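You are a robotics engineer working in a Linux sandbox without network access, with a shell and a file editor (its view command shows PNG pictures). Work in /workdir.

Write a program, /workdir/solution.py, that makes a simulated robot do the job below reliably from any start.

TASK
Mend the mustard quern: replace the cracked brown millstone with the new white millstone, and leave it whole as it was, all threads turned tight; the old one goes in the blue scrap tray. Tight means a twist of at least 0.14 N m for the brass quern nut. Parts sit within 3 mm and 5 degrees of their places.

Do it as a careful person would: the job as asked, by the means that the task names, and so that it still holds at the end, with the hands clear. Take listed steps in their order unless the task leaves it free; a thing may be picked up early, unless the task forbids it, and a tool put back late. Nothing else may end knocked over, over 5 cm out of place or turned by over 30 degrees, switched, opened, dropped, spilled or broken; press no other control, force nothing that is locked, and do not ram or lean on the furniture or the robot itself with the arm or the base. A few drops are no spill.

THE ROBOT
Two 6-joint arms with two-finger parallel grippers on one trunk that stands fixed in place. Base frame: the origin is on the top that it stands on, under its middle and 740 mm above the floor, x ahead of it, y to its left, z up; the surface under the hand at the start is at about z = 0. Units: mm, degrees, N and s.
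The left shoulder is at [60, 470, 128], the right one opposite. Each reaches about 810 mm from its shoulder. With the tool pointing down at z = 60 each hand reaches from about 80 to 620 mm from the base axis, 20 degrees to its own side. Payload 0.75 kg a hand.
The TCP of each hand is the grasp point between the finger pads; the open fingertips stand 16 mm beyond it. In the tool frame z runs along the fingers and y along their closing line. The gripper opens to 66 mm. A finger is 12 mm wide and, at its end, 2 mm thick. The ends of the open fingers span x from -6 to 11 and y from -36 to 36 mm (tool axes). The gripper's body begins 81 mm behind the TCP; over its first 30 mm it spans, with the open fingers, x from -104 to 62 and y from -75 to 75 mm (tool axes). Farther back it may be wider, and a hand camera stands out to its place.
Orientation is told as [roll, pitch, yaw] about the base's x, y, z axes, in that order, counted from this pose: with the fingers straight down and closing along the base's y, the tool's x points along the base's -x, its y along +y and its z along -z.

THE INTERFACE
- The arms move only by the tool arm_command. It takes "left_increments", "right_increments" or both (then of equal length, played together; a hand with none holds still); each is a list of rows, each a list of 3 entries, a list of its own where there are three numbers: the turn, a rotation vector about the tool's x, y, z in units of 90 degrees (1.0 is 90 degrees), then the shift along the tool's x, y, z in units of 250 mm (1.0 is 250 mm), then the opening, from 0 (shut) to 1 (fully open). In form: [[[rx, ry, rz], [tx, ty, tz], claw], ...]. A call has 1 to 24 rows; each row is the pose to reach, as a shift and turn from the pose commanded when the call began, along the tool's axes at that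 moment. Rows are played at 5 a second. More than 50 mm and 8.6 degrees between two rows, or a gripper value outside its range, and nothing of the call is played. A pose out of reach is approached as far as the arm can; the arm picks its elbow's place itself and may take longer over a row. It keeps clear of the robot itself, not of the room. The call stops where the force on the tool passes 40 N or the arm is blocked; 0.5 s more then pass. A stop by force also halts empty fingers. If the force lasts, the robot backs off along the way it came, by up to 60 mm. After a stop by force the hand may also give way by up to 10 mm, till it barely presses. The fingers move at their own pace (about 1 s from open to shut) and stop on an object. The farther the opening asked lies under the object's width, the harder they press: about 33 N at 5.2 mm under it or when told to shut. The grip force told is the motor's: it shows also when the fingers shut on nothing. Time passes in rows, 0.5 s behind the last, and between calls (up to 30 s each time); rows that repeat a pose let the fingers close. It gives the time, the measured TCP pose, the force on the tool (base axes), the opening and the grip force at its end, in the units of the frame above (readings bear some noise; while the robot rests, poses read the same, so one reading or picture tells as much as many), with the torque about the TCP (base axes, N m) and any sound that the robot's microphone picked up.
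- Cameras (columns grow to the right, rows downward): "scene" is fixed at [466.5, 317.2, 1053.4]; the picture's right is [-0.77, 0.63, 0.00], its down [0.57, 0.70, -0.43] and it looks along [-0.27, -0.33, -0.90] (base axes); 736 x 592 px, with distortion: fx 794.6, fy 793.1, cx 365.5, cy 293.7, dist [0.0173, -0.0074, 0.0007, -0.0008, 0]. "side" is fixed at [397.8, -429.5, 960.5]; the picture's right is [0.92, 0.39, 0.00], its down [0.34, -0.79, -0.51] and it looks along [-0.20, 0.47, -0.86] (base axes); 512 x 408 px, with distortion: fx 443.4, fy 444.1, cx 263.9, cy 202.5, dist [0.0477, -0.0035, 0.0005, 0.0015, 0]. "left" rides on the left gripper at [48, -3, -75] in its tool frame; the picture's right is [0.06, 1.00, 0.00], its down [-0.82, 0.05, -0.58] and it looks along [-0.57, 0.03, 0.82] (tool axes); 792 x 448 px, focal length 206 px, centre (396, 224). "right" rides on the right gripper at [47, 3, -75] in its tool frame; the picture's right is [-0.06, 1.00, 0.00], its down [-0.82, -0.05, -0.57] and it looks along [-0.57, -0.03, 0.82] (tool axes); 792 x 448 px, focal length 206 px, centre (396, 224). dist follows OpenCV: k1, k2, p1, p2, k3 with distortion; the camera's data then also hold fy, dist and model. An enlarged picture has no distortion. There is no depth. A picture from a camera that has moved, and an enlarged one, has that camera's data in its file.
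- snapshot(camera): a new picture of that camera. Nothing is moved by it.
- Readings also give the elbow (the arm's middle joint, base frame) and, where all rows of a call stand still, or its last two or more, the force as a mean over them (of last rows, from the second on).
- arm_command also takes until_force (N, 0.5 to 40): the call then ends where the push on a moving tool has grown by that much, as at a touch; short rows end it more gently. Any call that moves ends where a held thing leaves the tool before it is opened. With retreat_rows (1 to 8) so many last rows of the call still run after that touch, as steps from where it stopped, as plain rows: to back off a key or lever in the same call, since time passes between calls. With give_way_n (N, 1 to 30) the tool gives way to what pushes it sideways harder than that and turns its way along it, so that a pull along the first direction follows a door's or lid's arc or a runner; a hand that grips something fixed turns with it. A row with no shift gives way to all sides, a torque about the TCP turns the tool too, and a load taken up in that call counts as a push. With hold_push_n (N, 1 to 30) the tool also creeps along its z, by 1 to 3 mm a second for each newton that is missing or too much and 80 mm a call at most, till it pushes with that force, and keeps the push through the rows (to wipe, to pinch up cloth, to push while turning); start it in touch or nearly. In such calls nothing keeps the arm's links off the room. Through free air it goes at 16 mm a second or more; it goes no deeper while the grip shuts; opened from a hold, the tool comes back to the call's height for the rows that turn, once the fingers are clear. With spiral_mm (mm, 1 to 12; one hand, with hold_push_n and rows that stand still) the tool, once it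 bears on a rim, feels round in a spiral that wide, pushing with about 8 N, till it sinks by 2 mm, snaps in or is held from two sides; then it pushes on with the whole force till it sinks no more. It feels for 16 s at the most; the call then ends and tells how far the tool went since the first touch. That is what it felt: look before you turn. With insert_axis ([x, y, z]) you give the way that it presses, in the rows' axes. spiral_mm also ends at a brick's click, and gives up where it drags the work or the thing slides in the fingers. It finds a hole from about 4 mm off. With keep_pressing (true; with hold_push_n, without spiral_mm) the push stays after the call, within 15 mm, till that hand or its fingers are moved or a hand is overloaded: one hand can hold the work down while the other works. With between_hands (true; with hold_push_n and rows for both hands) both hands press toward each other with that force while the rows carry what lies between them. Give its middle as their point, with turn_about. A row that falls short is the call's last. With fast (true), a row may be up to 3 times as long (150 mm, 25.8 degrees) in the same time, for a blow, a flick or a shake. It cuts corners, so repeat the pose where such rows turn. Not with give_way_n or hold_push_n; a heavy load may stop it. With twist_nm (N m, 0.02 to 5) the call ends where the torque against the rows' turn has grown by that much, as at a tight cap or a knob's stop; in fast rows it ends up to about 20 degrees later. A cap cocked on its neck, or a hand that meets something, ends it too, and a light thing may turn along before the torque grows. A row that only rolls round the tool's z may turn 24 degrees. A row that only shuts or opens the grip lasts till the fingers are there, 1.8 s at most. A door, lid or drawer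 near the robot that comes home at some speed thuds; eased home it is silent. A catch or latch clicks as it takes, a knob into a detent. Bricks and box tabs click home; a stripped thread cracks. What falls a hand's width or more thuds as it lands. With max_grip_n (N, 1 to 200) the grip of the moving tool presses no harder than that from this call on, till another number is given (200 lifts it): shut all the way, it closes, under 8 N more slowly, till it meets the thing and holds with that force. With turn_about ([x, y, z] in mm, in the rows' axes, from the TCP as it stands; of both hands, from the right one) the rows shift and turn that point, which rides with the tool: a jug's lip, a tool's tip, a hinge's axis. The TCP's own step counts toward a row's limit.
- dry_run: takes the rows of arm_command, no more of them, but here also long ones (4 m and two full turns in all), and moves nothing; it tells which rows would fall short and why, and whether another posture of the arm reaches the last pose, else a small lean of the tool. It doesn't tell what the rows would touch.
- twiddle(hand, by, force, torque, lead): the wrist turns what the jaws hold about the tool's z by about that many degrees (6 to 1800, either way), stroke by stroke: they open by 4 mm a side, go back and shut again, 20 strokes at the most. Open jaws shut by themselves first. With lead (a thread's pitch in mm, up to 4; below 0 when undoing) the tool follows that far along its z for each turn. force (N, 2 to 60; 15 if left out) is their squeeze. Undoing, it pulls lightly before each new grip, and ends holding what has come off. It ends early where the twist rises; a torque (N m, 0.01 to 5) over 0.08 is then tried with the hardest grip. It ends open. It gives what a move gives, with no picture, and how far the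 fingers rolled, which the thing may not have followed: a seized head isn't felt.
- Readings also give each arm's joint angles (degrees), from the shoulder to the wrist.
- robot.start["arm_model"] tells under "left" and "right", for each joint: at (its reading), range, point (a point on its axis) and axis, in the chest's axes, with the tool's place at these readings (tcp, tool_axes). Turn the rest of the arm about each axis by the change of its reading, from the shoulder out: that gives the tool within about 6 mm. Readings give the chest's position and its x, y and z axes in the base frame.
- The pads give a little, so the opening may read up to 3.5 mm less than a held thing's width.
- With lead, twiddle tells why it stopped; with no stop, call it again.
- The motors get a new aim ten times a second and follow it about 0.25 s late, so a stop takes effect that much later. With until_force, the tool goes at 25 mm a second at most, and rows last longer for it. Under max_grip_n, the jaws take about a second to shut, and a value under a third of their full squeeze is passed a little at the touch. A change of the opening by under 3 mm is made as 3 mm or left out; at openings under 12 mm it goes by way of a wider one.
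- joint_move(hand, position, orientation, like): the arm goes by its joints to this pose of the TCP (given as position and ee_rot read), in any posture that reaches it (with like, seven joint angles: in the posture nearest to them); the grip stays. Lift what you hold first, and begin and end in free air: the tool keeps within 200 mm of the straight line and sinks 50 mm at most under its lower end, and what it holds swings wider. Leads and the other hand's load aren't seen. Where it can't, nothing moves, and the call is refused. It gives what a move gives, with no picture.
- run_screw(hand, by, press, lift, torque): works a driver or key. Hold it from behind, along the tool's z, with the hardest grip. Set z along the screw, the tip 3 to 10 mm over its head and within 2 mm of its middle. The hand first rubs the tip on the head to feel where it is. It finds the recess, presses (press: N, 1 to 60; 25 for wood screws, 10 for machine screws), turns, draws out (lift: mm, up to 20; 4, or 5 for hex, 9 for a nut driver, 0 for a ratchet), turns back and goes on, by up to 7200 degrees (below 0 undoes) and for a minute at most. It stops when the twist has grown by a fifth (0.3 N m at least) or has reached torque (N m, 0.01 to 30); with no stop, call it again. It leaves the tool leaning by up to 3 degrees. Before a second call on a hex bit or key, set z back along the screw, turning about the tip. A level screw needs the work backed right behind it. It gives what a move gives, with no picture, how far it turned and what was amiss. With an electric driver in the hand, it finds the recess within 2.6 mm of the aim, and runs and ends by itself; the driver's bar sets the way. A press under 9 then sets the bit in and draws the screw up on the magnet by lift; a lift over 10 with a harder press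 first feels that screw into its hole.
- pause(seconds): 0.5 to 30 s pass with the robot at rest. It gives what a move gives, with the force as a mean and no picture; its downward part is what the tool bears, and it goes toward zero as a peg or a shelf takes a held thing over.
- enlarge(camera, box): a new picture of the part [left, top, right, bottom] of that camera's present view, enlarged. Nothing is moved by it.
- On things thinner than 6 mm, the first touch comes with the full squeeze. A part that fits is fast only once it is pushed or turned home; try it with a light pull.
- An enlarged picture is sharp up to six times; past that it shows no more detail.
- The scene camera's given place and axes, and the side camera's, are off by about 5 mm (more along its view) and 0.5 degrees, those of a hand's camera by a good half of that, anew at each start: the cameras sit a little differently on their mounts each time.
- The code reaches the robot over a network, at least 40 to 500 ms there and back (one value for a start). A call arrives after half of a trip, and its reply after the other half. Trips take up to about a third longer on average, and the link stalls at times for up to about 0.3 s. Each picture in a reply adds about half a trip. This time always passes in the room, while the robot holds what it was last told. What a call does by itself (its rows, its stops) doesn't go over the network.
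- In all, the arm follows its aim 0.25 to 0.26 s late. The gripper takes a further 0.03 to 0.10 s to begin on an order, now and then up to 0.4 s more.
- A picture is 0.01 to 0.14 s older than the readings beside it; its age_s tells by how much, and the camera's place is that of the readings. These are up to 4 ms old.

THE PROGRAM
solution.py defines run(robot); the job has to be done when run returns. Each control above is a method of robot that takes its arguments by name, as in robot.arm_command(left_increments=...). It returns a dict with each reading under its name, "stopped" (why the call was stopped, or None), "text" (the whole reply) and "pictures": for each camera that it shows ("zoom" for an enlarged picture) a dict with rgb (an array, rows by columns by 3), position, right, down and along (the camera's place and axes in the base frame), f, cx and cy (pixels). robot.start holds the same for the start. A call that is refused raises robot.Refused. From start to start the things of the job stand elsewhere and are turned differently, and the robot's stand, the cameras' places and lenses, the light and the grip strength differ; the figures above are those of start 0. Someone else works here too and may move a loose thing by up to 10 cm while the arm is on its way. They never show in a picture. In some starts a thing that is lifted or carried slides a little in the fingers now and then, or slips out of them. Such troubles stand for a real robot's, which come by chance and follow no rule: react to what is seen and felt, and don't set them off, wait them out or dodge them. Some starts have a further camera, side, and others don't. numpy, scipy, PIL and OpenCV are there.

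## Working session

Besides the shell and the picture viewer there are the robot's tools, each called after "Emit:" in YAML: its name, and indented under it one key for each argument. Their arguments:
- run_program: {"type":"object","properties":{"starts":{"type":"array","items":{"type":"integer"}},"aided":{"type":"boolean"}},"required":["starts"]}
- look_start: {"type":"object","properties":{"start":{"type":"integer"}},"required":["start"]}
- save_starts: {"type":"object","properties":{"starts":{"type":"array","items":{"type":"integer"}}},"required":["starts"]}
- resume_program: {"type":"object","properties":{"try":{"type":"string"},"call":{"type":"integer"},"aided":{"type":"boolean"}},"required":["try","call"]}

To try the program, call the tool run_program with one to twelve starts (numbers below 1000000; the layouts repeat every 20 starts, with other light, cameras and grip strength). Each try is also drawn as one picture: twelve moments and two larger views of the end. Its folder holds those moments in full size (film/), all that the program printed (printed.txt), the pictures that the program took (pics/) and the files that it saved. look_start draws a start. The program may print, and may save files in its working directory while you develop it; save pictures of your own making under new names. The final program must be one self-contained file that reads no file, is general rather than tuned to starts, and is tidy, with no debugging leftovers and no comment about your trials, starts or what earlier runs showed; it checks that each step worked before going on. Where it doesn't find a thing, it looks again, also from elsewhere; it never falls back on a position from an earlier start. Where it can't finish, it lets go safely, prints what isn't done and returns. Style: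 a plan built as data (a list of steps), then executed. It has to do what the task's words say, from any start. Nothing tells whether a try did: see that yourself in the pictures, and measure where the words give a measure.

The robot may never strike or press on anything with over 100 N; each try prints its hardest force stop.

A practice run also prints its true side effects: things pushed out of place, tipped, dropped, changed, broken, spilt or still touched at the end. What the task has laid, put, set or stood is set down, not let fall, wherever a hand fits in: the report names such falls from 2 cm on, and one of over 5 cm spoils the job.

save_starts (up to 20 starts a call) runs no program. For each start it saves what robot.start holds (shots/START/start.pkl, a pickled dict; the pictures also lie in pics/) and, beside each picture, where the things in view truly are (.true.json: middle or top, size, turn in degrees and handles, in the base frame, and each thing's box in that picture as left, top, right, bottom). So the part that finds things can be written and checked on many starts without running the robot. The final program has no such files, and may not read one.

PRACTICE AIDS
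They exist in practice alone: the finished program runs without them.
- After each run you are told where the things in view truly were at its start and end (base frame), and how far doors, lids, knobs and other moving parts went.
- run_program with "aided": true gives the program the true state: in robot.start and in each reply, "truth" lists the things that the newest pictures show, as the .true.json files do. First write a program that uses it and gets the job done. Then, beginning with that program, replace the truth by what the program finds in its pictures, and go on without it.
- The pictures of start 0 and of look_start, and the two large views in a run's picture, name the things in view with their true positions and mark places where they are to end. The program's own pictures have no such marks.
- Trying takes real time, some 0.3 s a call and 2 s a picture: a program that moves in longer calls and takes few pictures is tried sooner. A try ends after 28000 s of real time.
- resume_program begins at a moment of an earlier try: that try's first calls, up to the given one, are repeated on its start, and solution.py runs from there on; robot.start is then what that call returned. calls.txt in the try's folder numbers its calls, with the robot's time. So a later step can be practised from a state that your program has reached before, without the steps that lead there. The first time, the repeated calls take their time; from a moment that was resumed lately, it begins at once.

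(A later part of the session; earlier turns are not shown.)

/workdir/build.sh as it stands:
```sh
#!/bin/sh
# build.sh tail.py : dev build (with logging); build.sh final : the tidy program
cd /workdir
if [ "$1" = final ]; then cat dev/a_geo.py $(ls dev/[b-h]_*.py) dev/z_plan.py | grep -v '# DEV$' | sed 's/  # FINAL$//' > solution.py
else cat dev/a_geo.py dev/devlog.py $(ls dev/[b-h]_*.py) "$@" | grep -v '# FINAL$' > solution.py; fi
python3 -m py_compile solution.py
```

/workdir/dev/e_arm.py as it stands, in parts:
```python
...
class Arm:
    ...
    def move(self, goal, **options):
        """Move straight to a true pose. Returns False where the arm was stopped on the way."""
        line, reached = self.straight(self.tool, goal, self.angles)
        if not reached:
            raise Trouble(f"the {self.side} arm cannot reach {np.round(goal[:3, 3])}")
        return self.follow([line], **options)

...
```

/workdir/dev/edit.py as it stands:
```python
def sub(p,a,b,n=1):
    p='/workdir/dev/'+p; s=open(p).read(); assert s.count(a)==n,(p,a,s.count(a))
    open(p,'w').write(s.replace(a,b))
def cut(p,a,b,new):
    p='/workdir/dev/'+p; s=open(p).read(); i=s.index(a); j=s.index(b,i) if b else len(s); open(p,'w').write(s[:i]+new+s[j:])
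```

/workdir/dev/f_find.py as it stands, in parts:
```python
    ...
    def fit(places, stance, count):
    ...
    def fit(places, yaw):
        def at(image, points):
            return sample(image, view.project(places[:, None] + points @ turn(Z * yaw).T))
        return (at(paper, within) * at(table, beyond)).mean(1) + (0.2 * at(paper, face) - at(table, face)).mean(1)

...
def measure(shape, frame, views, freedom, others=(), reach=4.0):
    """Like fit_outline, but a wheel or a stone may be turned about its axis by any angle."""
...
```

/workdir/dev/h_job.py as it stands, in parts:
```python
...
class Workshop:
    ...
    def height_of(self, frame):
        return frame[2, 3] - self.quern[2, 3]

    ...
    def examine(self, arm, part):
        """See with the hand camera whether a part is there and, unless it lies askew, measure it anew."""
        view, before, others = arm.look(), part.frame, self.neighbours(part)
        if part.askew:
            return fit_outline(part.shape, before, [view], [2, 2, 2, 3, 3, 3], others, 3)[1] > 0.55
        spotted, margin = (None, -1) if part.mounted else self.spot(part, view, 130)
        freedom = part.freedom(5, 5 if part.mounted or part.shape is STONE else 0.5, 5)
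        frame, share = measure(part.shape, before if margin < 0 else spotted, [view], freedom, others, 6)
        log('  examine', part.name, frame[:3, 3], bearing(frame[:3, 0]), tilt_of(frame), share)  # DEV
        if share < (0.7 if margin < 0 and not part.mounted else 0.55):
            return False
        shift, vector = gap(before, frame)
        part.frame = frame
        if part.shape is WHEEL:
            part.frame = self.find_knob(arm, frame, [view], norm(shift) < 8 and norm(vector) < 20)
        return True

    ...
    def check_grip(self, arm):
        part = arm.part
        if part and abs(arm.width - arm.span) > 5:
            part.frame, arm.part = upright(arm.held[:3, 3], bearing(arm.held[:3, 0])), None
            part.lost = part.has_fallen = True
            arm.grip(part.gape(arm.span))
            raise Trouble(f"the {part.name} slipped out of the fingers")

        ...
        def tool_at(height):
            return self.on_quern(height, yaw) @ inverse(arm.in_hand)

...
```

```bash
cd /workdir; sed -n 330,620p dev/h_job.py
```

```text
    def go(self, arm, goal):
        """Travel to a pose, with the other arm out of the way."""
        for other in self.arms:
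            if other is not arm:
                self.rest(other)
        self.resting.discard(arm.side)
        self.travel(arm, goal)

    def travel(self, arm, goal):
        """Follow a free route to a pose. An arm that does not get through goes back the way it came."""
        self.eases.clear()
        lines = self.room.route(arm, goal, self.posts())
        arrived = arm.follow(lines)
        self.check_grip(arm)
        if not arrived:
            way = np.vstack(lines)
            arm.follow([[arm.angles, *way[:norm(way - arm.angles, axis=1).argmin()][::-1]]])
            raise Trouble(f"the {arm.side} arm was stopped on its way")

    def rise_from(self, frame):
        """How far a part has to be lifted from a place before it is free."""
        return max(self.HOVER, SPINDLE + 15 - self.height_of(frame)) if self.off_axis(frame) < 10 else self.HOVER

    def ease(self, arm, part, frame, hold):
        key = (arm.side, part.load, *np.round(frame @ hold, 2).ravel())
        if key not in self.eases:
            self.eases[key] = self.room.ease(arm, frame @ hold, self.rise_from(frame), part.load, self.posts(frame))
        return self.eases[key]

    def easiest(self, arms, part, frames, holds):
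        """The easiest of some arms, frames of a part and holds on it, as (ease, arm, frame, hold); None if none will do."""
        found = [(self.ease(arm, part, frame, hold), arm, frame, hold) for arm, frame, hold in product(arms, frames, holds)]
        return max((entry for entry in found if entry[0] is not None), key=lambda entry: entry[0], default=None)

    # ---- picking up

    def check_grip(self, arm):
        part = arm.part
        if part and abs(arm.width - arm.span) > 5:
            part.frame, arm.part = upright(arm.held[:3, 3], bearing(arm.held[:3, 0])), None
            part.lost = part.has_fallen = True
            arm.grip(part.gape(arm.span))
            raise Trouble(f"the {part.name} slipped out of the fingers")

    def measure_in_hand(self, arm):
        """See how the part sits in the fingers, where it may have slid or swung. Returns whether it was seen."""
        self.check_grip(arm)
        part, views, best = arm.part, [arm.look()], 0.55
        if part.shape is NUT:
            views.append(arm.close_up(views[0], carry(arm.held, part.hull)))
        for in_hand in [change @ arm.in_hand for change in SLIDES]:
            frame, share = measure(part.shape, arm.tool @ in_hand, views[-1:], [3, 3, 4, 4, 4, 4 if part.period else 0], reach=5)
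            log('  in hand', part.name, (inverse(arm.tool) @ frame)[:3, 3], turn_of(frame @ inverse(upright((0, 0, 0), bearing(frame[:3, 0])))), share)  # DEV
            if share > best:
                arm.in_hand, best = inverse(arm.tool) @ frame, share
            if best > 0.78:
                break
        return best > 0.55

    def takers(self, part, goals):
        """The arms and holds with which a part can be put at one of the goals, as easiest() gives them."""
        holds = part.holds[::2] if len(part.holds) > 3 else part.holds
        return [entry for entry in (self.easiest([arm], part, goals, [hold]) for arm, hold in product(self.arms, holds)) if entry]

    def choose_hold(self, part, goals):
        """The arm, hold and width for picking a part up, if possible such that it can go straight to a goal."""
        both = [(self.ease(arm, part, part.frame, hold), there, arm, hold) for there, arm, _, hold in self.takers(part, goals)]
        found = [(here + there + 15 * (arm.side not in self.resting), arm, hold) for here, there, arm, hold in both if here is not None]
        found = found or [entry[:2] + entry[3:] for entry in [self.easiest(self.arms, part, [part.frame], part.holds)] if entry]
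        if not found:
            part.askew = not part.mounted
            return self.choose_pinch(part)
        return (*max(found, key=lambda entry: entry[0])[1:], part.width)

    def choose_pinch(self, part):
        """The arm, hold and width for a part that lies askew: with room for the fingers, and so that it can be righted."""
        clutter, found = Clutter(self.neighbours(part)), []
        posts = [post for post in self.posts() if norm(part.place[:2] - post[:2]) > post[2] + part.shape.radius + 30]
        for number, (hold, width) in enumerate([(hold, part.width) for hold in part.holds] + list(part.pinches)):
            tool, back = part.over(hold, 0), part.over(hold, self.HOVER)
            if tilt_of(tool) < 125 or (number >= len(part.holds)
                                       and part.shape.contains(carry(hold, hand_points(width + 6, 0, 3))).any()):
                continue
            hand = hand_points(part.gape(width), 4, 5)
            room = min(clutter.distance(carry(frame, hand), 4).min() for frame in (tool, moved(tool, 12 * Z), back, moved(back, 25 * Z)))
            if room > -0.6:
                merit = 6 * min(room, 3) - 0.6 * part.stance_for(hold, width)[1] + 2 * (hold[:3, 3] - middle_of(part.shape)) @ hold[:3, 2]
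                found.append((merit, hold, width))
        choices = []
        for (merit, hold, width), arm in product(sorted(found, key=lambda entry: -entry[0])[:150], self.arms):
            eases = [self.room.ease(arm, part.over(hold, height), 25, part.load, posts) for height in (0, self.HOVER)]
            if None not in eases:
                choices.append((merit + 0.4 * min(eases), arm, hold, width))
        if not choices:
            part.lost = True
            raise Trouble(f"no hand can get at the {part.name}")
        best = max(choices, key=lambda entry: entry[0]); log('  pinch', len(found), len(choices), best[0], best[1].side, 'w', best[3], 'lean %.0f' % (180 - tilt_of(part.frame @ best[2])), 'rel %.0f' % (180 - tilt_of(best[2])), 'stance %.0f' % tilt_of(part.stance_for(*best[2:])[0]), 'room', clutter.distance(carry(part.frame @ best[2], hand_points(part.gape(best[3]), 4, 5)), 10).min())  # DEV
        return max(choices, key=lambda entry: entry[0])[1:]

    def approach(self, part, goals):
        """Bring an open hand over a part, following it if it has been moved. Returns the arm, the hold and its width."""
        for _ in range(6):
            if part.lost:
                self.hunt(part)
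            arm, hold, width = self.choose_pinch(part) if part.askew else self.choose_hold(part, goals)
            arm.claw = part.gape(width) / arm.OPENING
            self.go(arm, part.over(hold, self.HOVER))
            part.lost = not self.examine(arm, part)
            if not part.askew:
                hold = min(part.holds, key=lambda hold: norm(gap(arm.tool, part.frame @ hold)[1]))
            shift, vector = gap(arm.tool, part.over(hold, self.HOVER))
            if not part.lost and norm(shift) < 25 and norm(vector) < 12 and arm.calibration.sightings > 2:
                return arm, hold, width
        raise Trouble(f"the hand did not get to the {part.name}")

    def reach_for(self, arm, part, hold):
        """Bring the open fingers round a part, and see that it is still there."""
        for height, tolerance, step in ((20, 1.5, 16), (0, 1.0, 6)):
            if not arm.settle(part.over(hold, height), tolerance, 2, step=step):
                raise Trouble(f"the hand met something at the {part.name}")
            view = arm.look(height > 0)
            if not part.askew:
                frame, share = fit_outline(part.shape, part.frame, [view], part.freedom(2, 0.5, 3), self.neighbours(part))
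                log('  reach', part.name, frame[:3, 3], share)  # DEV
                if share < 0.55 or norm(gap(part.frame, frame)[0]) > 3.5:
                    raise Trouble(f"the {part.name} has been moved")
                part.frame = frame

    def lift(self, arm, part):
        """Lift the part that the fingers have shut on till it is free."""
        arm.part, arm.in_hand, arm.span = part, inverse(arm.tool) @ part.frame, arm.width
        rise, part.mounted = self.rise_from(part.frame) if part.mounted else 30, False
        lifted = arm.move(moved(arm.tool, rise * Z), step=14)
        self.check_grip(arm)
        if not lifted or not (self.measure_in_hand(arm) or part.askew):
            raise Trouble(f"the {part.name} did not come up as it should")

    def pick(self, part, goals):
        arm, hold, width = self.approach(part, goals)
        self.reach_for(arm, part, hold)
        arm.grip(part.squeeze)
        tell(arm, 'gripped'); truth(self.robot)  # DEV
        if not -(8 if part.shape is COVER else 4) < arm.width - width < 4.5:
            arm.grip(part.gape(width))
            arm.move(part.over(hold, self.HOVER), step=14)
            part.lost = True
            raise Trouble(f"the fingers missed the {part.name}")
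        self.lift(arm, part)
        return arm

    # ---- putting down

    def let_go(self, arm, level, mounted=False):
        """Open the fingers and draw them back. A part that is let go askew will settle in a way of its own."""
        part, frame = arm.part, arm.held
        tell(arm, 'letting go'); truth(self.robot)  # DEV
        arm.grip(part.gape(arm.span))
        part.frame = frame if part.askew else upright([*frame[:2, 3], level], bearing(frame[:3, 0]))
        arm.part, part.mounted, part.lost = None, mounted, part.askew
        arm.move(moved(arm.tool, -(part.shape.radius + 30) * arm.tool[:3, 2] if part.askew else self.HOVER * Z), step=14)

    def is_ready(self, arm, goal, tray):
        """Whether the pictures show what should lie at the held part's goal: the tray if given, or the bare table."""
        view = arm.look(locate=False)
        view.hide(carry(arm.held, arm.part.hull * [1.05, 1.05, 1]))
        if tray:
            misfits = tray_misfit(view, tray.frame), tray_misfit(self.picture(), tray.frame)
            log('  tray misfit', np.array(misfits))  # DEV
            return misfits[0] < 0.12 and misfits[1] < 0.25
        share = share_of(view, "table", goal[:3, 3] * [1, 1, 0], arm.part.shape.radius + 12)
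        log('  surface', share)  # DEV
        return share > 0.8

    def set_down(self, arm, goal, tray=None):
        """Put the held part on the table or in a tray. Returns False, still holding it, if that is not ready for it."""
        level = TRAY.FLOOR if tray else 0.0
        self.go(arm, moved(goal, 48 * Z) @ inverse(arm.in_hand))
        self.measure_in_hand(arm)
        if not self.is_ready(arm, goal, tray):
            return False
        lowest = carry(goal @ inverse(arm.in_hand), FINGERTIPS)[:, 2].min()
        goal = moved(goal, max(0, level + 1.5 - lowest) * Z)
        for height, step in ((12, 8), (-2.5, self.GENTLY)):
            arm.move(moved(goal, height * Z) @ inverse(arm.in_hand), step=step, learn=height > 0)
            self.check_grip(arm)
        if arm.held[2, 3] > goal[2, 3] + 9:
            return False
        self.let_go(arm, level)
        return True

    def free_spot(self, arm, takers):
        """A frame on the bare table for the held part, with room round it and well within the reach of a taker."""
        part, hold = arm.part, inverse(arm.in_hand)
        stance = part.stance_for(hold, arm.span)[0] if part.askew else pose()
        spots, bare, mapped = self.table.spots(part.shape.radius + 10)
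        room = self.room.distance(arm, spots + 5 * Z, self.posts() + self.bad_spots) - part.shape.radius
        stretch = np.min([norm((spots - taker.chain.shoulder)[:, :2], axis=1) for _, taker, _, _ in takers], axis=0)
        wanted = 110 if part.askew else 70
        cost = (norm((spots - arm.tool[:3, 3])[:, :2], axis=1) + 2.5 * np.maximum(0, wanted - room) + 200 * (1 - mapped)
                + 1.5 * np.maximum(0, wanted - 30 + part.shape.radius - bare) + 2 * np.maximum(0, stretch - 440)
                + 8 * np.maximum(0, stretch - 530) + 2 * np.maximum(0, 240 - norm(spots, axis=1)))
        for (least_room, least_ease), index in product(((20, 10), (10, -50)), np.argsort(cost)):
            near = [entry for entry in takers if norm(spots[index] - entry[1].chain.shoulder) < entry[1].chain.reach + 60]
            if room[index] < least_room or not near or norm(spots[index] - arm.chain.shoulder) > arm.chain.reach + 60:
                continue
            frames = [upright(spots[index], yaw) for yaw in range(0, 360, 30)]
            found = [(self.ease(arm, part, frame @ stance, hold), frame) for frame in frames]
            for ease, frame in sorted((entry for entry in found if entry[0] is not None), key=lambda entry: -entry[0]):
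                if (ease > least_ease - 30 * part.askew
                        and any(self.ease(taker, part, frame, other) is not None for _, taker, _, other in near)):
                    log('  spot chosen', frame[:3, 3], room[index], ease, mapped[index], tilt_of(stance))  # DEV
                    return frame @ stance
        return None

    def lay_aside(self, arm, goals):
        """Put the held part on a free spot from which a hand can take it to one of the goals."""
        part = arm.part
        self.glance()
        takers = self.takers(part, goals) if goals else [(0, arm, None, inverse(arm.in_hand))]
        if not takers:
            raise Trouble(f"no hand can take the {part.name} to its place")
        frame = self.free_spot(arm, takers)
        if frame is None:
            list(self.lookouts())
            raise Trouble(f"there is no free spot for the {part.name}")
        self.bad_spots.append((*frame[:2, 3], 25, 50))
        if not self.set_down(arm, frame):
            raise Trouble(f"the spot for the {part.name} is taken")
        self.bad_spots.pop()
        if part.lost or not self.examine(arm, part):
            self.hunt(part)

    def bring(self, part, goals):
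        """Get a part into a hand that can take it to one of the goals. Returns the arm and that goal."""
        for _ in range(6):
            arm = self.holder(part) or self.pick(part, goals)
            entry = self.easiest([arm], part, goals, [inverse(arm.in_hand)])
            if entry and not part.askew:
                return arm, entry[2]
            self.lay_aside(arm, goals)
        raise Trouble(f"no hand can take the {part.name} to its place")

    # ---- the spindle

    def aim(self, arm, yaw):
        """Hold a part just over its guide on the spindle. Returns the tool's pose for any height of the part."""
        def tool_at(height):
            return self.on_quern(height, yaw) @ inverse(arm.in_hand)

        self.go(arm, tool_at(SPINDLE + 16))
        self.measure_in_hand(arm)
        arm.move(tool_at(arm.part.entry + 10), step=12)
        arm.settle(tool_at(arm.part.entry + 4), 0.6, 6, step=3)
        self.check_grip(arm)
        tell(arm, 'over'); truth(self.robot)  # DEV
        return tool_at

    def lower(self, arm, tool_at, height, enough, step=GENTLY):
        """Lower the held part toward a height, rubbing it round where it catches. Returns whether it got low enough."""
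        for radius in (0, 3, 5):
            if radius:
                caught = self.height_of(arm.held)
                if arm.adrift:
                    arm.move(tool_at(caught + 15), step=6)
                    arm.move(tool_at(caught + 1), step=self.GENTLY, learn=False)
                arm.spiral(tool_at(caught - 4), radius)
            arm.move(tool_at(height), step=step, learn=False)
            self.check_grip(arm)
            if self.height_of(arm.held) > enough:
                self.measure_in_hand(arm)
            tell(arm, 'lowered %.1f' % self.height_of(arm.held)); truth(self.robot)  # DEV
            if self.height_of(arm.held) < enough:
                return True
        return False

    def swing(self, arm, height):
        """The widest range of yaws through which a hand can roll over the spindle."""
        place, posts = self.on_quern(height)[:3, 3], self.posts(self.quern)
        middle = bearing(place - arm.chain.shoulder)
        runs, run = [], []
        for yaw in middle + np.arange(-150, 151, 10):
            angles = arm.posture(pointing_down(place, yaw))
            run = run + [yaw] if angles is not None and self.room.clearance(arm, angles, posts) > 14 else []
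            runs.append(run)
        run = max(runs, key=len)
        if len(run) < 7:
            return None
        spare = max(0, run[-1] - run[0] - 220) / 2
        return run[0] + spare, run[-1] - spare

    def turner(self):
```

```bash
cd /workdir; sed -n 620,860p dev/h_job.py; cat dev/z_plan.py
```

```text
    def turner(self):
        """The arm that turns the nut best, and its range of yaws."""
        found = [(self.swing(arm, SPINDLE + self.HOVER + 20), arm) for arm in self.arms]
        found = [(norm(self.quern[:3, 3] - arm.chain.shoulder), arm, *yaws) for yaws, arm in found if yaws]
        if not found:
            raise Trouble("no hand can turn the nut")
        return min(found, key=lambda entry: entry[0])[1:]

    def nut_height(self, arm, nut):
        """Look at the nut from above and take its height from its size and place in the picture."""
        view = arm.look()
        frame, share = fit_outline(NUT, nut.frame, [view], [0.7, 0.7, 6, 0, 0, 0], reach=7)
        log('  nut seen', frame[:3, 3] - self.quern[:3, 3], nut.place[2] - self.quern[2, 3], share)  # DEV
        if share < 0.55:
            raise Trouble("the nut is not on the spindle")
        return self.height_of(frame)

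    def come_over_nut(self, arm, nut, yaw):
        arm.claw = self.TURNING / arm.OPENING
        self.go(arm, pointing_down(nut.place + 45 * Z, yaw))
        self.nut_height(arm, nut)

    def stroke(self, arm, nut, start, end, **options):
        """Grip the nut and turn it from one yaw to another. Returns False where the twist stopped that."""
        arm.settle(pointing_down(nut.place + 20 * Z, start), 1.3, 2, step=8)
        before = arm.angles[5]
        through = arm.roll(end - start, 0, **options)
        if abs(arm.width - nut.width) > 4:
            arm.grip(self.TURNING)
            raise Trouble("the fingers missed the nut")
        height = self.height_of(nut.frame) + PITCH * (before - arm.angles[5]) / 360
        nut.frame = self.on_quern(np.clip(height, nut.seat, THREAD))
        return through

    def comes_off(self, arm, slack=0.0):
        """Pull at the gripped nut till it rises or the pull is felt; if the thread holds it, ease off again."""
        home, height = arm.sent, arm.tool[2, 3]
        for pull in (8, 13):
            arm.play([moved(home, (pull + slack) * Z)] * 2)
            tell(arm, 'pulled %.1f' % (arm.tool[2, 3] - height)); truth(self.robot, only='nut wheel')  # DEV
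            if arm.tool[2, 3] > height + 4:
                return True
            if arm.force[2] < -10:
                break
        arm.play([moved(home, slack * Z)])
        return False

    def nip_up(self, arm, friction):
        """Turn the gripped nut on in small steps till the twist is reached. Returns the highest twist felt."""
        felt = []
        while len(felt) < 18 and max(felt, default=0) < TWIST:
            arm.play([arm.sent @ pose(axes=turn(2 * Z))] * 5)
            felt.append(arm.torque[2] - friction)
        log('  nip', friction, np.array(felt)); truth(self.robot, only='nut wheel')  # DEV
        return max(felt)

    # ---- the steps of the plan

    def look_over(self):
        """Map the table and find the quern, the new stone, the tray and the leaflet."""
        self.withdraw()
        for arm in self.arms:
            arm.look(locate=False)
        self.scene = scene = self.picture()
        width, height = (int(size) // 2 for size in scene.size)
        for left in (0, width):
            for top in (0, height):
                self.table.add(self.picture(box=[left, top, left + width, top + height]))
        found = [find_leaflet(scene, *zone) for zone in (([-350, -400], [-80, 400]), ([330, -400], [750, 400]))]
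        self.room.leaflets = [frame for frame, fit in found if fit >= np.clip(max(fit for _, fit in found), 0.35, 0.6)]
        self.parts["wheel"].mounted = True
        for part in (self.parts[name] for name in ("wheel", "new stone", "tray")):
            part.frame, margin = self.spot(part, scene)
            if margin < self.SURE:
                part.frame = None
                self.search(part)
        self.quern = upright(self.parts["wheel"].place * [1, 1, 0])
        for part in (self.parts[name] for name in ("nut", "wheel", "cover", "old stone")):
            part.frame, part.mounted = self.on_quern(part.seat), True

    def measure_quern(self):
        """Calibrate the working arm and measure the spindle's place and the wheel's turn from several sides."""
        arm, first, last = self.turner()
        nut, wheel = self.parts["nut"], self.parts["wheel"]
        inward = unit((arm.chain.shoulder - self.quern[:3, 3]) * [1, 1, 0])
        views = []
        for back, height, yaw in ((130, 240, (first + last) / 2), (0, 215, last), (0, 190, (first + last) / 2), (0, 185, first)):
            self.go(arm, pointing_down(self.quern[:3, 3] + back * inward + height * Z, yaw))
            views.append(arm.look())
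        if arm.calibration.sightings < 3:
            raise Trouble("the hand camera cannot make out the table")
        top, share = fit_outline(NUT, nut.frame, views[1:], [5, 5, 1, 0, 0, 0], reach=7)
        frame = moved(top, (wheel.seat - nut.seat) * Z)
        frame = self.find_knob(arm, frame @ upright((0, 0, 0), spoke_turn(views, frame)), [self.scene, *views], False)
        frame, other = fit_outline(WHEEL, frame, views[1:], [1, 1, 2, 0, 0, 3], [(NUT, top)])
        log('  quern', top[:3, 3], share, frame[:3, 3], bearing(frame[:3, 0]), other, first, last)  # DEV
        if min(share, other) < 0.55:
            raise Trouble("the quern does not look as it should")
        self.yaws[WHEEL] = bearing(frame[:3, 0])
        self.quern = upright([*top[:2, 3], (top[2, 3] - nut.seat + frame[2, 3] - wheel.seat) / 2], self.yaws[WHEEL])
        for part in self.standing():
            if part.mounted:
                part.frame = self.seats_of(part)[0]

    def undo(self, nut):
        """Unscrew the nut stroke by stroke, till a light pull lifts it. One that has fallen back on is pulled first."""
        if nut.lost:
            self.hunt(nut)
        if not nut.mounted:
            return
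        arm, first, last = self.turner()
        self.come_over_nut(arm, nut, first)
        for end in [first] * nut.has_fallen + [last] * int(3600 / (last - first)):
            self.stroke(arm, nut, first, end)
            in_hand = inverse(arm.tool) @ nut.frame
            if self.comes_off(arm):
                nut.frame = arm.tool @ in_hand
                return self.lift(arm, nut)
            arm.roll(first - end, self.TURNING)
        raise Trouble("the nut does not come off")

    def take_off(self, part):
        """Take a part off the quern and stand it on the table."""
        for _ in range(5):
            if part.lost:
                self.hunt(part)
            if not (self.holder(part) or part.mounted or part.askew):
                return
            self.lay_aside(self.holder(part) or self.pick(part, self.seats_of(part)), self.seats_of(part))
        raise Trouble(f"the {part.name} does not stand upright")

    def scrap(self, stone):
        """Take the old stone off and set it in the tray. If it has fallen into that with its hub down, it stays so."""
        tray = self.parts["tray"]
        if stone.lost:
            self.hunt(stone)
        if stone.askew and tilt_of(stone.frame) > 120 and self.in_tray(stone.frame):
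            return

        def places():
            return [upright([*tray.place[:2], TRAY.FLOOR], yaw) for yaw in range(0, 360, 30)]

        if STONE not in self.yaws:
            self.approach(stone, places())
            self.yaws[STONE] = stone.yaw
        for _ in range(4):
            self.bring(stone, places())
            self.glance()
            arm, goal = self.bring(stone, places())
            if self.set_down(arm, goal, tray):
                break
            self.search(tray)
        else:
            raise Trouble("the stone does not go into the tray")
        if not self.examine(arm, stone) or norm(stone.place - goal[:3, 3]) > 15:
            raise Trouble("the stone does not lie in the tray")

    def mount(self, part):
        """Slide a part down the spindle onto its seat."""
        arm, seat = self.bring(part, self.seats_of(part))
        tool_at = self.aim(arm, bearing(seat[:3, 0]))
        for height, enough, step in ((part.entry - 8, part.entry - 3, self.GENTLY), (part.seat + 7, part.seat + 13, 3.5)):
            if not self.lower(arm, tool_at, height, enough, step):
                raise Trouble(f"the {part.name} did not go on")
        if part.period:
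            self.measure_in_hand(arm)
        if not self.lower(arm, tool_at, part.seat - 3, part.seat + 3):
            raise Trouble(f"the {part.name} did not go down to its seat")
        self.let_go(arm, seat[2, 3], True)
        seen = self.examine(arm, part)
        shift, vector = gap(seat, part.frame)
        if not seen or norm(shift[:2]) > 2.8 or shift[2] > 3.5 or part.shape is WHEEL and norm(vector) > 3.5:
            raise Trouble(f"the {part.name} does not sit as it should")

    def start_nut(self, nut):
        """Press the nut on the spindle's tip and turn it till the thread holds it.

        The thread takes it one way up only: one that has fallen, and slides over it or fails again, is turned over.
        """
        arm, _ = self.bring(nut, self.seats_of(nut))
        yaws = self.swing(arm, SPINDLE + 35)
        if yaws is None:
            raise Trouble("the hand has no room to turn the nut")
        first, last = yaws
        tool_at = self.aim(arm, last - bearing(-arm.in_hand[0, :3]))
        self.lower(arm, tool_at, THREAD - 4, THREAD + 1.6)
        arm.roll(first - last, 0, 15, twist_nm=0.2)
        self.check_grip(arm)
        slid_over = self.height_of(arm.held) < THREAD - 1
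        if self.comes_off(arm, 3):
            self.false_starts += 2 if slid_over else 1
            if nut.has_fallen and self.false_starts > 1:
                self.lay_aside(arm, self.seats_of(nut))
                nut.frame, nut.askew, self.false_starts = nut.frame @ TURNED_OVER, True, 0
            raise Trouble("the thread did not take the nut")
        arm.grip(self.TURNING)
        nut.frame = self.on_quern(THREAD - PITCH * (last - first) / 360)
        arm.part, nut.mounted = None, True

    def tighten(self, nut):
        """Run the nut down and turn it tight."""
        arm, first, last = self.turner()
        self.come_over_nut(arm, nut, last)
        wound, running = arm.angles[5], []
        for _ in range(int(3600 / (last - first))):
            through = self.stroke(arm, nut, last, first, pace=12, twist_nm=0.12)
            tell(arm, 'stroke'); truth(self.robot, only='nut wheel')  # DEV
            if through:
                running.append(arm.torque[2])
            elif self.nip_up(arm, np.clip(np.median(running or [0.05]), 0, 0.12)) > 0.8 * TWIST:
                break
            arm.roll(arm.angles[5] - wound, self.TURNING)
        else:
            raise Trouble("the nut does not get tight")
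        arm.grip(self.TURNING)
        arm.move(moved(arm.tool, 30 * Z), step=14)
        if self.nut_height(arm, nut) > nut.seat + 3.5:
            raise Trouble("the nut is tight, but not down on the wheel")

    def withdraw(self):
        for arm in self.arms:
            self.rest(arm)

    def give_up(self):
        """Put down what is held, on a free spot or else where it is, and take the hands away."""
        for arm in self.arms:
            for _ in range(2):
                with suppress(Exception):
                    if arm.part:
                        self.lay_aside(arm, [])
            with suppress(Exception):
                if arm.part:
                    arm.move(moved(arm.tool, -arm.held[2, 3] * Z), step=self.GENTLY, learn=False, until_force=20)
                    self.let_go(arm, arm.held[2, 3])
            with suppress(Exception):
                self.rest(arm)


# ---------------------------------------------------------------- the plan

ATTEMPTS = 10


def make_plan():
    """The job as a list of (what is done, the Workshop's method, the part it is done to)."""
    return [
        ("look over the table", Workshop.look_over, None),
        ("measure the quern", Workshop.measure_quern, None),
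        ("unscrew the nut", Workshop.undo, "nut"),
        ("lay the nut aside", Workshop.take_off, "nut"),
        ("take the hand wheel off", Workshop.take_off, "wheel"),
        ("take the cover off", Workshop.take_off, "cover"),
        ("put the cracked millstone in the scrap tray", Workshop.scrap, "old stone"),
        ("put the white millstone on", Workshop.mount, "new stone"),
        ("put the cover back", Workshop.mount, "cover"),
        ("put the hand wheel back", Workshop.mount, "wheel"),
        ("start the nut on its thread", Workshop.start_nut, "nut"),
        ("turn the nut tight", Workshop.tighten, "nut"),
        ("take the hands away", Workshop.withdraw, None),
    ]


def carry_out(shop, title, action, name):
    """Do one step, trying again where it goes wrong. Returns whether it was done."""
    log('#####', title)  # DEV
    for _ in range(ATTEMPTS):
        try:
            action(shop, *([shop.parts[name]] if name else []))
            return True
        except Exception as trouble:
            log('!!! TROUBLE', trouble, '' if isinstance(trouble, Trouble) else __import__('traceback').format_exc()); truth(shop.robot, True)  # DEV
            save_state((shop, shop.number), shop.robot, f'c{shop.robot.n}')  # DEV
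            print(f"{title}: {trouble}")
    return False


def run(robot):
    robot = Counted(robot); state = resumed(robot)  # DEV
    shop, plan = Workshop(robot), make_plan()  # FINAL
    shop, plan = state[0] if state else Workshop(robot), make_plan()  # DEV
    for number, step in enumerate(plan):
        if state and number < state[1]: continue  # DEV
        shop.number = number  # DEV
        if not carry_out(shop, *step):
            shop.give_up()
            print("Not done:", "; ".join(title for title, _, _ in plan[number:]))
            return
        truth(robot); save_state((shop, number + 1), robot, number + 1)  # DEV
    print("The quern is mended.")
```

```bash
cd /workdir; python3 - <<'EOF'
exec(open('/workdir/dev/edit.py').read())
sub('h_job.py','''        frame, share = measure(part.shape, before if margin < 0 else spotted, [view], freedom, others, 6)
''','''        fits = [measure(part.shape, start, [view], freedom, others, 6) for start in [before] + [spotted] * int(margin >= 0)]
        frame, share = max(fits, key=lambda fit: fit[1])
''')
sub('h_job.py','''            arm.move(tool_at(height), step=step, learn=False)
            self.check_grip(arm)
            if self.height_of(arm.held) > enough:''','''            arm.move(tool_at(height - radius), step=step, learn=False)
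            self.check_grip(arm)
            if self.height_of(arm.held) > enough:''')
EOF
./build.sh dev/z_plan.py; cat dev/e_arm.py
```

```text
# ---------------------------------------------------------------- one arm

class Trouble(Exception):
    """A step did not work out; it may be tried again."""


class Arm:
    """One arm, commanded in true poses on the table map.

    Its joints are soft. BAND is the lead that each needs to overcome its friction, SAG the lead that holds it up:
    a constant, a part that grows with the lever, and a part that grows with lever and load (all in degrees).
    """

    OPENING = 66.0
    BAND = np.array([0.16, 0.65, 0.37, 0.12, 0.24, 0.14])
    SAG = np.array([[0, 0.35, 0.12, 0, -0.24, 0], [0, -0.67, -0.53, 0, 0, 0], [0, -0.35, -0.3, 0, 0, 0]])

    def __init__(self, robot, side, table):
        self.robot, self.side, self.table = robot, side, table
        self.sign = 1 if side == "left" else -1
        self.home = pointing_down([330, self.sign * 440, 320])
        self.chain = Chain(robot.start, side)
        self.take(robot.start)
        self.sent = pose(self.read_pose[:3, 3] + 3 * Z, turn(Z * round(robot.start[f"{side}_ee_rot"][2])) @ DOWN)
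        self.claw, self.part, self.in_hand, self.span, self.seated = 1.0, None, None, 0.0, 0.6
        self.bias, self.band, self.adrift = np.zeros(6), self.BAND.copy(), False
        self.nominal_mount = inverse(self.read_pose) @ View(robot.start["pictures"][side]).frame
        self.calibration = Calibration(self.chain, self.nominal_mount)
        self.seat_camera(View(robot.start["pictures"][side]))

    # ---- readings

    def take(self, reply):
        self.reply = reply
        axes = Rotation.from_euler("xyz", reply[f"{self.side}_ee_rot"], degrees=True).as_matrix() @ DOWN
        self.read_pose = pose(reply[f"{self.side}_position"], axes)
        angles = np.array(reply[f"{self.side}_joint angles"], float)[JOINTS] * self.chain.sense
        exact = self.chain.invert(self.read_pose, angles)
        self.angles = angles if exact is None else exact
        self.width = float(reply[f"{self.side}_gripper_width"])
        self.force = np.array(reply[f"{self.side}_contact_force"], float)
        self.torque = np.array(reply[f"{self.side}_ft_torque"], float)
        return reply

    @property
    def tool(self):
        return self.calibration.tool(self.angles, self.load)

    @property
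    def held(self):
        return self.tool @ self.in_hand

    @property
    def load(self):
        return self.part.load if self.part else 0.0

    # ---- pictures

    def seat_camera(self, view):
        """Find the hand camera's true seat from the outline of the wide open fingers."""
        view.frame, fingers = self.nominal_mount, Fingers(self.width)
        for down, along in product((0, -5, 5), (0, -6, 6, -12, 12)):
            frame = pose(view.frame[:3, :3] @ [0, down, along])
            for reach in (7, 3):
                frame, share = fit_outline(fingers, frame, [view], [4, 4, 5, 0, 0, 0], reach=reach)
            merit = share * min(1, fingers.contrast(view, frame) / 0.4)
            if merit > self.seated + 0.01:
                self.calibration.mount, self.seated = inverse(frame) @ self.nominal_mount, merit
                log('seat', self.side, frame[:3, 3], merit)  # DEV

    def placed(self, picture):
        view = View(picture)
        angles = self.chain.invert(view.frame @ inverse(self.nominal_mount), self.angles)
        if angles is not None:
            self.angles, self.read_pose = angles, self.chain.solve(angles)[0]
        view.frame = self.calibration.camera(self.angles, self.load)
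        view.clear = Fingers(self.width).free_sight(view, self.tool)
        return view

    def look(self, locate=True):
        """A hand camera picture with its true pose; locating it also improves the calibration."""
        picture = self.robot.snapshot(camera=self.side)["pictures"][self.side]
        if self.seated < 0.9 and self.width > self.OPENING - 1:
            self.seat_camera(View(picture))
        view = self.placed(picture)
        if locate:
            information = self.table.locate(view, 15) if self.calibration.sightings > 1 else None
            if information is None:
                information = self.table.locate(view, 70)
            if information is not None:
                self.calibration.learn(self.angles, self.load, view.frame, information)
                log('  look', self.side, 'news', *self.calibration.news, np.array(self.table.last), 'rest', *self.calibration.rest)  # DEV
            else: log('  look FAILED')  # DEV
            view = self.placed(picture)
        keep_view(view)  # DEV
        return view

    def close_up(self, view, points):
        """An enlarged picture of some points that lie in a view taken from where the hand is."""
        pixels = view.project(points)
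        box = np.clip([pixels.min(0) - 12, pixels.max(0) + 12], 0, view.size).astype(int).ravel().tolist()
        view = self.placed(self.robot.enlarge(camera=self.side, box=box)["pictures"]["zoom"])
        keep_view(view)  # DEV
        return view

    # ---- motion

    def posture(self, goal):
        """The joint readings at which the hand is truly at the goal; None if it is out of reach."""
        wrist = goal[:3, 3] - self.chain.hand * goal[:3, 2] - self.chain.shoulder
        if not 150 < norm(wrist) < self.chain.reach + 25:
            return None
        guess = np.array([bearing(wrist), 15.0, 90.0, 0.0, 80.0, 0.0])
        guess[5] = wrap(guess[0] - bearing(-goal[:3, 0]))
        angles = self.calibration.angles_for(goal, guess, self.load)
        if angles is not None:
            angles[5] = wrap(angles[5])
        return angles if self.chain.allows(angles) else None

    def straight(self, start, goal, angles):
        """Joint readings along a straight line between true poses, as far as the arm gets."""
        shift, vector = gap(start, goal)
        count = int(np.ceil(max(1, norm(shift) / 15, norm(vector) / 10) - 1e-6))
        line = [angles]
        for share in np.arange(1, count + 1) / count:
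            angles = self.calibration.angles_for(between(start, goal, share), angles, self.load)
            if not self.chain.allows(angles):
                return line, False
            line.append(angles)
        return line, True

    def paced(self, line, step):
        """The rows along a line of joint readings, easing in and out."""
        tools = [self.chain.solve(angles)[0] for angles in line]
        gaps = np.array([[norm(part) for part in gap(a, b)] for a, b in zip(tools, tools[1:])])
        way = np.cumsum([0, *np.max(gaps / [step, 7.0] + 1e-6, axis=1)])
        count = int(np.ceil(max(1, 1.5 * way[-1], np.sqrt(gaps[:, 0].sum()) / 1.5)))
        shares = np.arange(1, count + 1) / count
        return [np.array([np.interp(way[-1] * share ** 2 * (3 - 2 * share), way, joint) for joint in np.transpose(line)])
                for share in shares]

    def play(self, poses, claws=None, **options):
        """Send commanded poses as rows. Returns False where the arm stopped or fell short."""
        targets, last = [], self.sent
        for frame, claw in zip(poses, claws or [self.claw] * len(poses)):
            shift, vector = gap(last, frame)
            rolls = norm(shift) + norm(np.cross(vector, frame[:3, 2])) < 1e-4
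            count = int(max(norm(shift) / 48, norm(vector) / (23.5 if rolls else 8.4))) + 1
            targets += [(between(last, frame, (i + 1) / count), claw) for i in range(count)]
            last = frame
        for first in range(0, len(targets), 24):
            batch = targets[first:first + 24]
            steps = [(inverse(self.sent) @ frame, claw) for frame, claw in batch]
            rows = [[(turn_of(step) / 90).tolist(), (step[:3, 3] / 250).tolist(), float(claw)] for step, claw in steps]
            reply = self.take(self.robot.arm_command(**{f"{self.side}_increments": rows}, **options))
            self.sent, self.claw = batch[-1]
            held_truth(self)  # DEV
            if reply["stopped"] or any("out of reach" in key for key in reply):
                tell(self, '  STOP')  # DEV
                self.sent, self.adrift = self.command_for(self.angles), True
                return False
        return True

    def command_for(self, angles, push=0.0):
        """The pose to command so that the joints reach these angles, pushing through their friction."""
        sag = self.SAG[0] + self.chain.levers(angles) * (self.SAG[1] + self.load * self.SAG[2])
        return self.chain.solve(angles + sag + self.bias + self.band * push)[0]

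    def follow(self, legs, step=32.0, learn=True, **options):
        """Run along lines of joint readings. Returns False where the arm was stopped on the way."""
        return self.track([angles for line in legs if len(line) > 1 for angles in self.paced(line, step)], learn, **options)

    def track(self, rows, learn, **options):
        """Run through rows of joint readings.

        Where the hand ends in free air, learn how far the joints fall short or, after a stop, what is commanded.
        """
        furthest, push, poses = self.angles, np.zeros(6), []
        for angles in rows:
            going = np.abs(angles - furthest) > 0.07
            push, furthest = np.where(going, np.sign(angles - furthest), push), np.where(going, angles, furthest)
            poses.append(self.command_for(angles, push))
        if not self.play(poses + [poses[-1]] * 2 + [self.command_for(rows[-1])], **options):
            return False
        keep_joints(self, rows, push, learn)  # DEV
        if learn and self.adrift:
            log('  resync', *gap(self.sent, self.command_for(self.angles)))  # DEV
            self.sent, self.adrift = self.command_for(self.angles), False
        elif learn:
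            short = np.clip(rows[-1] - self.angles, -1.5, 1.5)
            self.bias += 0.5 * short
            self.band = np.clip(self.band + 0.15 * short * push, 0.6 * self.BAND, 3 * self.BAND)
        return True

    def move(self, goal, **options):
        """Move straight to a true pose. Returns False where the arm was stopped on the way."""
        line, reached = self.straight(self.tool, goal, self.angles)
        if not reached:
            raise Trouble(f"the {self.side} arm cannot reach {np.round(goal[:3, 3])}")
        return self.follow([line], **options)

    def settle(self, goal, tolerance=0.9, tries=4, **options):
        """Move to a true pose and correct till the hand is within the tolerance of it."""
        for _ in range(tries):
            if not self.move(goal, **options):
                return False
            shift, vector = gap(goal, self.tool)
            log('    settle', self.reply['time_s'], shift, vector, 'F', self.force, 'b', self.bias)  # DEV
            if norm(shift * [1, 1, 0.6]) < tolerance and norm(vector) < max(0.6, tolerance):
                break
        return True

    def spiral(self, goal, radius):
        """Rub round a true pose in a widening spiral, and come back to it."""
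        shifts = [size * heading(55 * i) for i, size in enumerate([*np.linspace(0.5, radius, 20), 0])]
        rows = [self.calibration.angles_for(moved(goal, shift), self.angles, self.load) for shift in shifts]
        self.track([angles for angles in rows if angles is not None] or [self.angles], False)

    def roll(self, degrees, opening, pace=22.0, **options):
        """Set the fingers, then roll the hand about its own axis: anticlockwise from above for positive degrees."""
        angles = np.linspace(0, degrees, int(abs(degrees) / pace) + 2)
        return self.play([self.sent @ pose(axes=turn(-Z * angle)) for angle in angles],
                         [opening / self.OPENING] * len(angles), **options)

    def grip(self, opening, **options):
        """Open or shut the fingers where the hand is."""
        self.play([self.sent] * 2, [opening / self.OPENING] * 2, **options)
```

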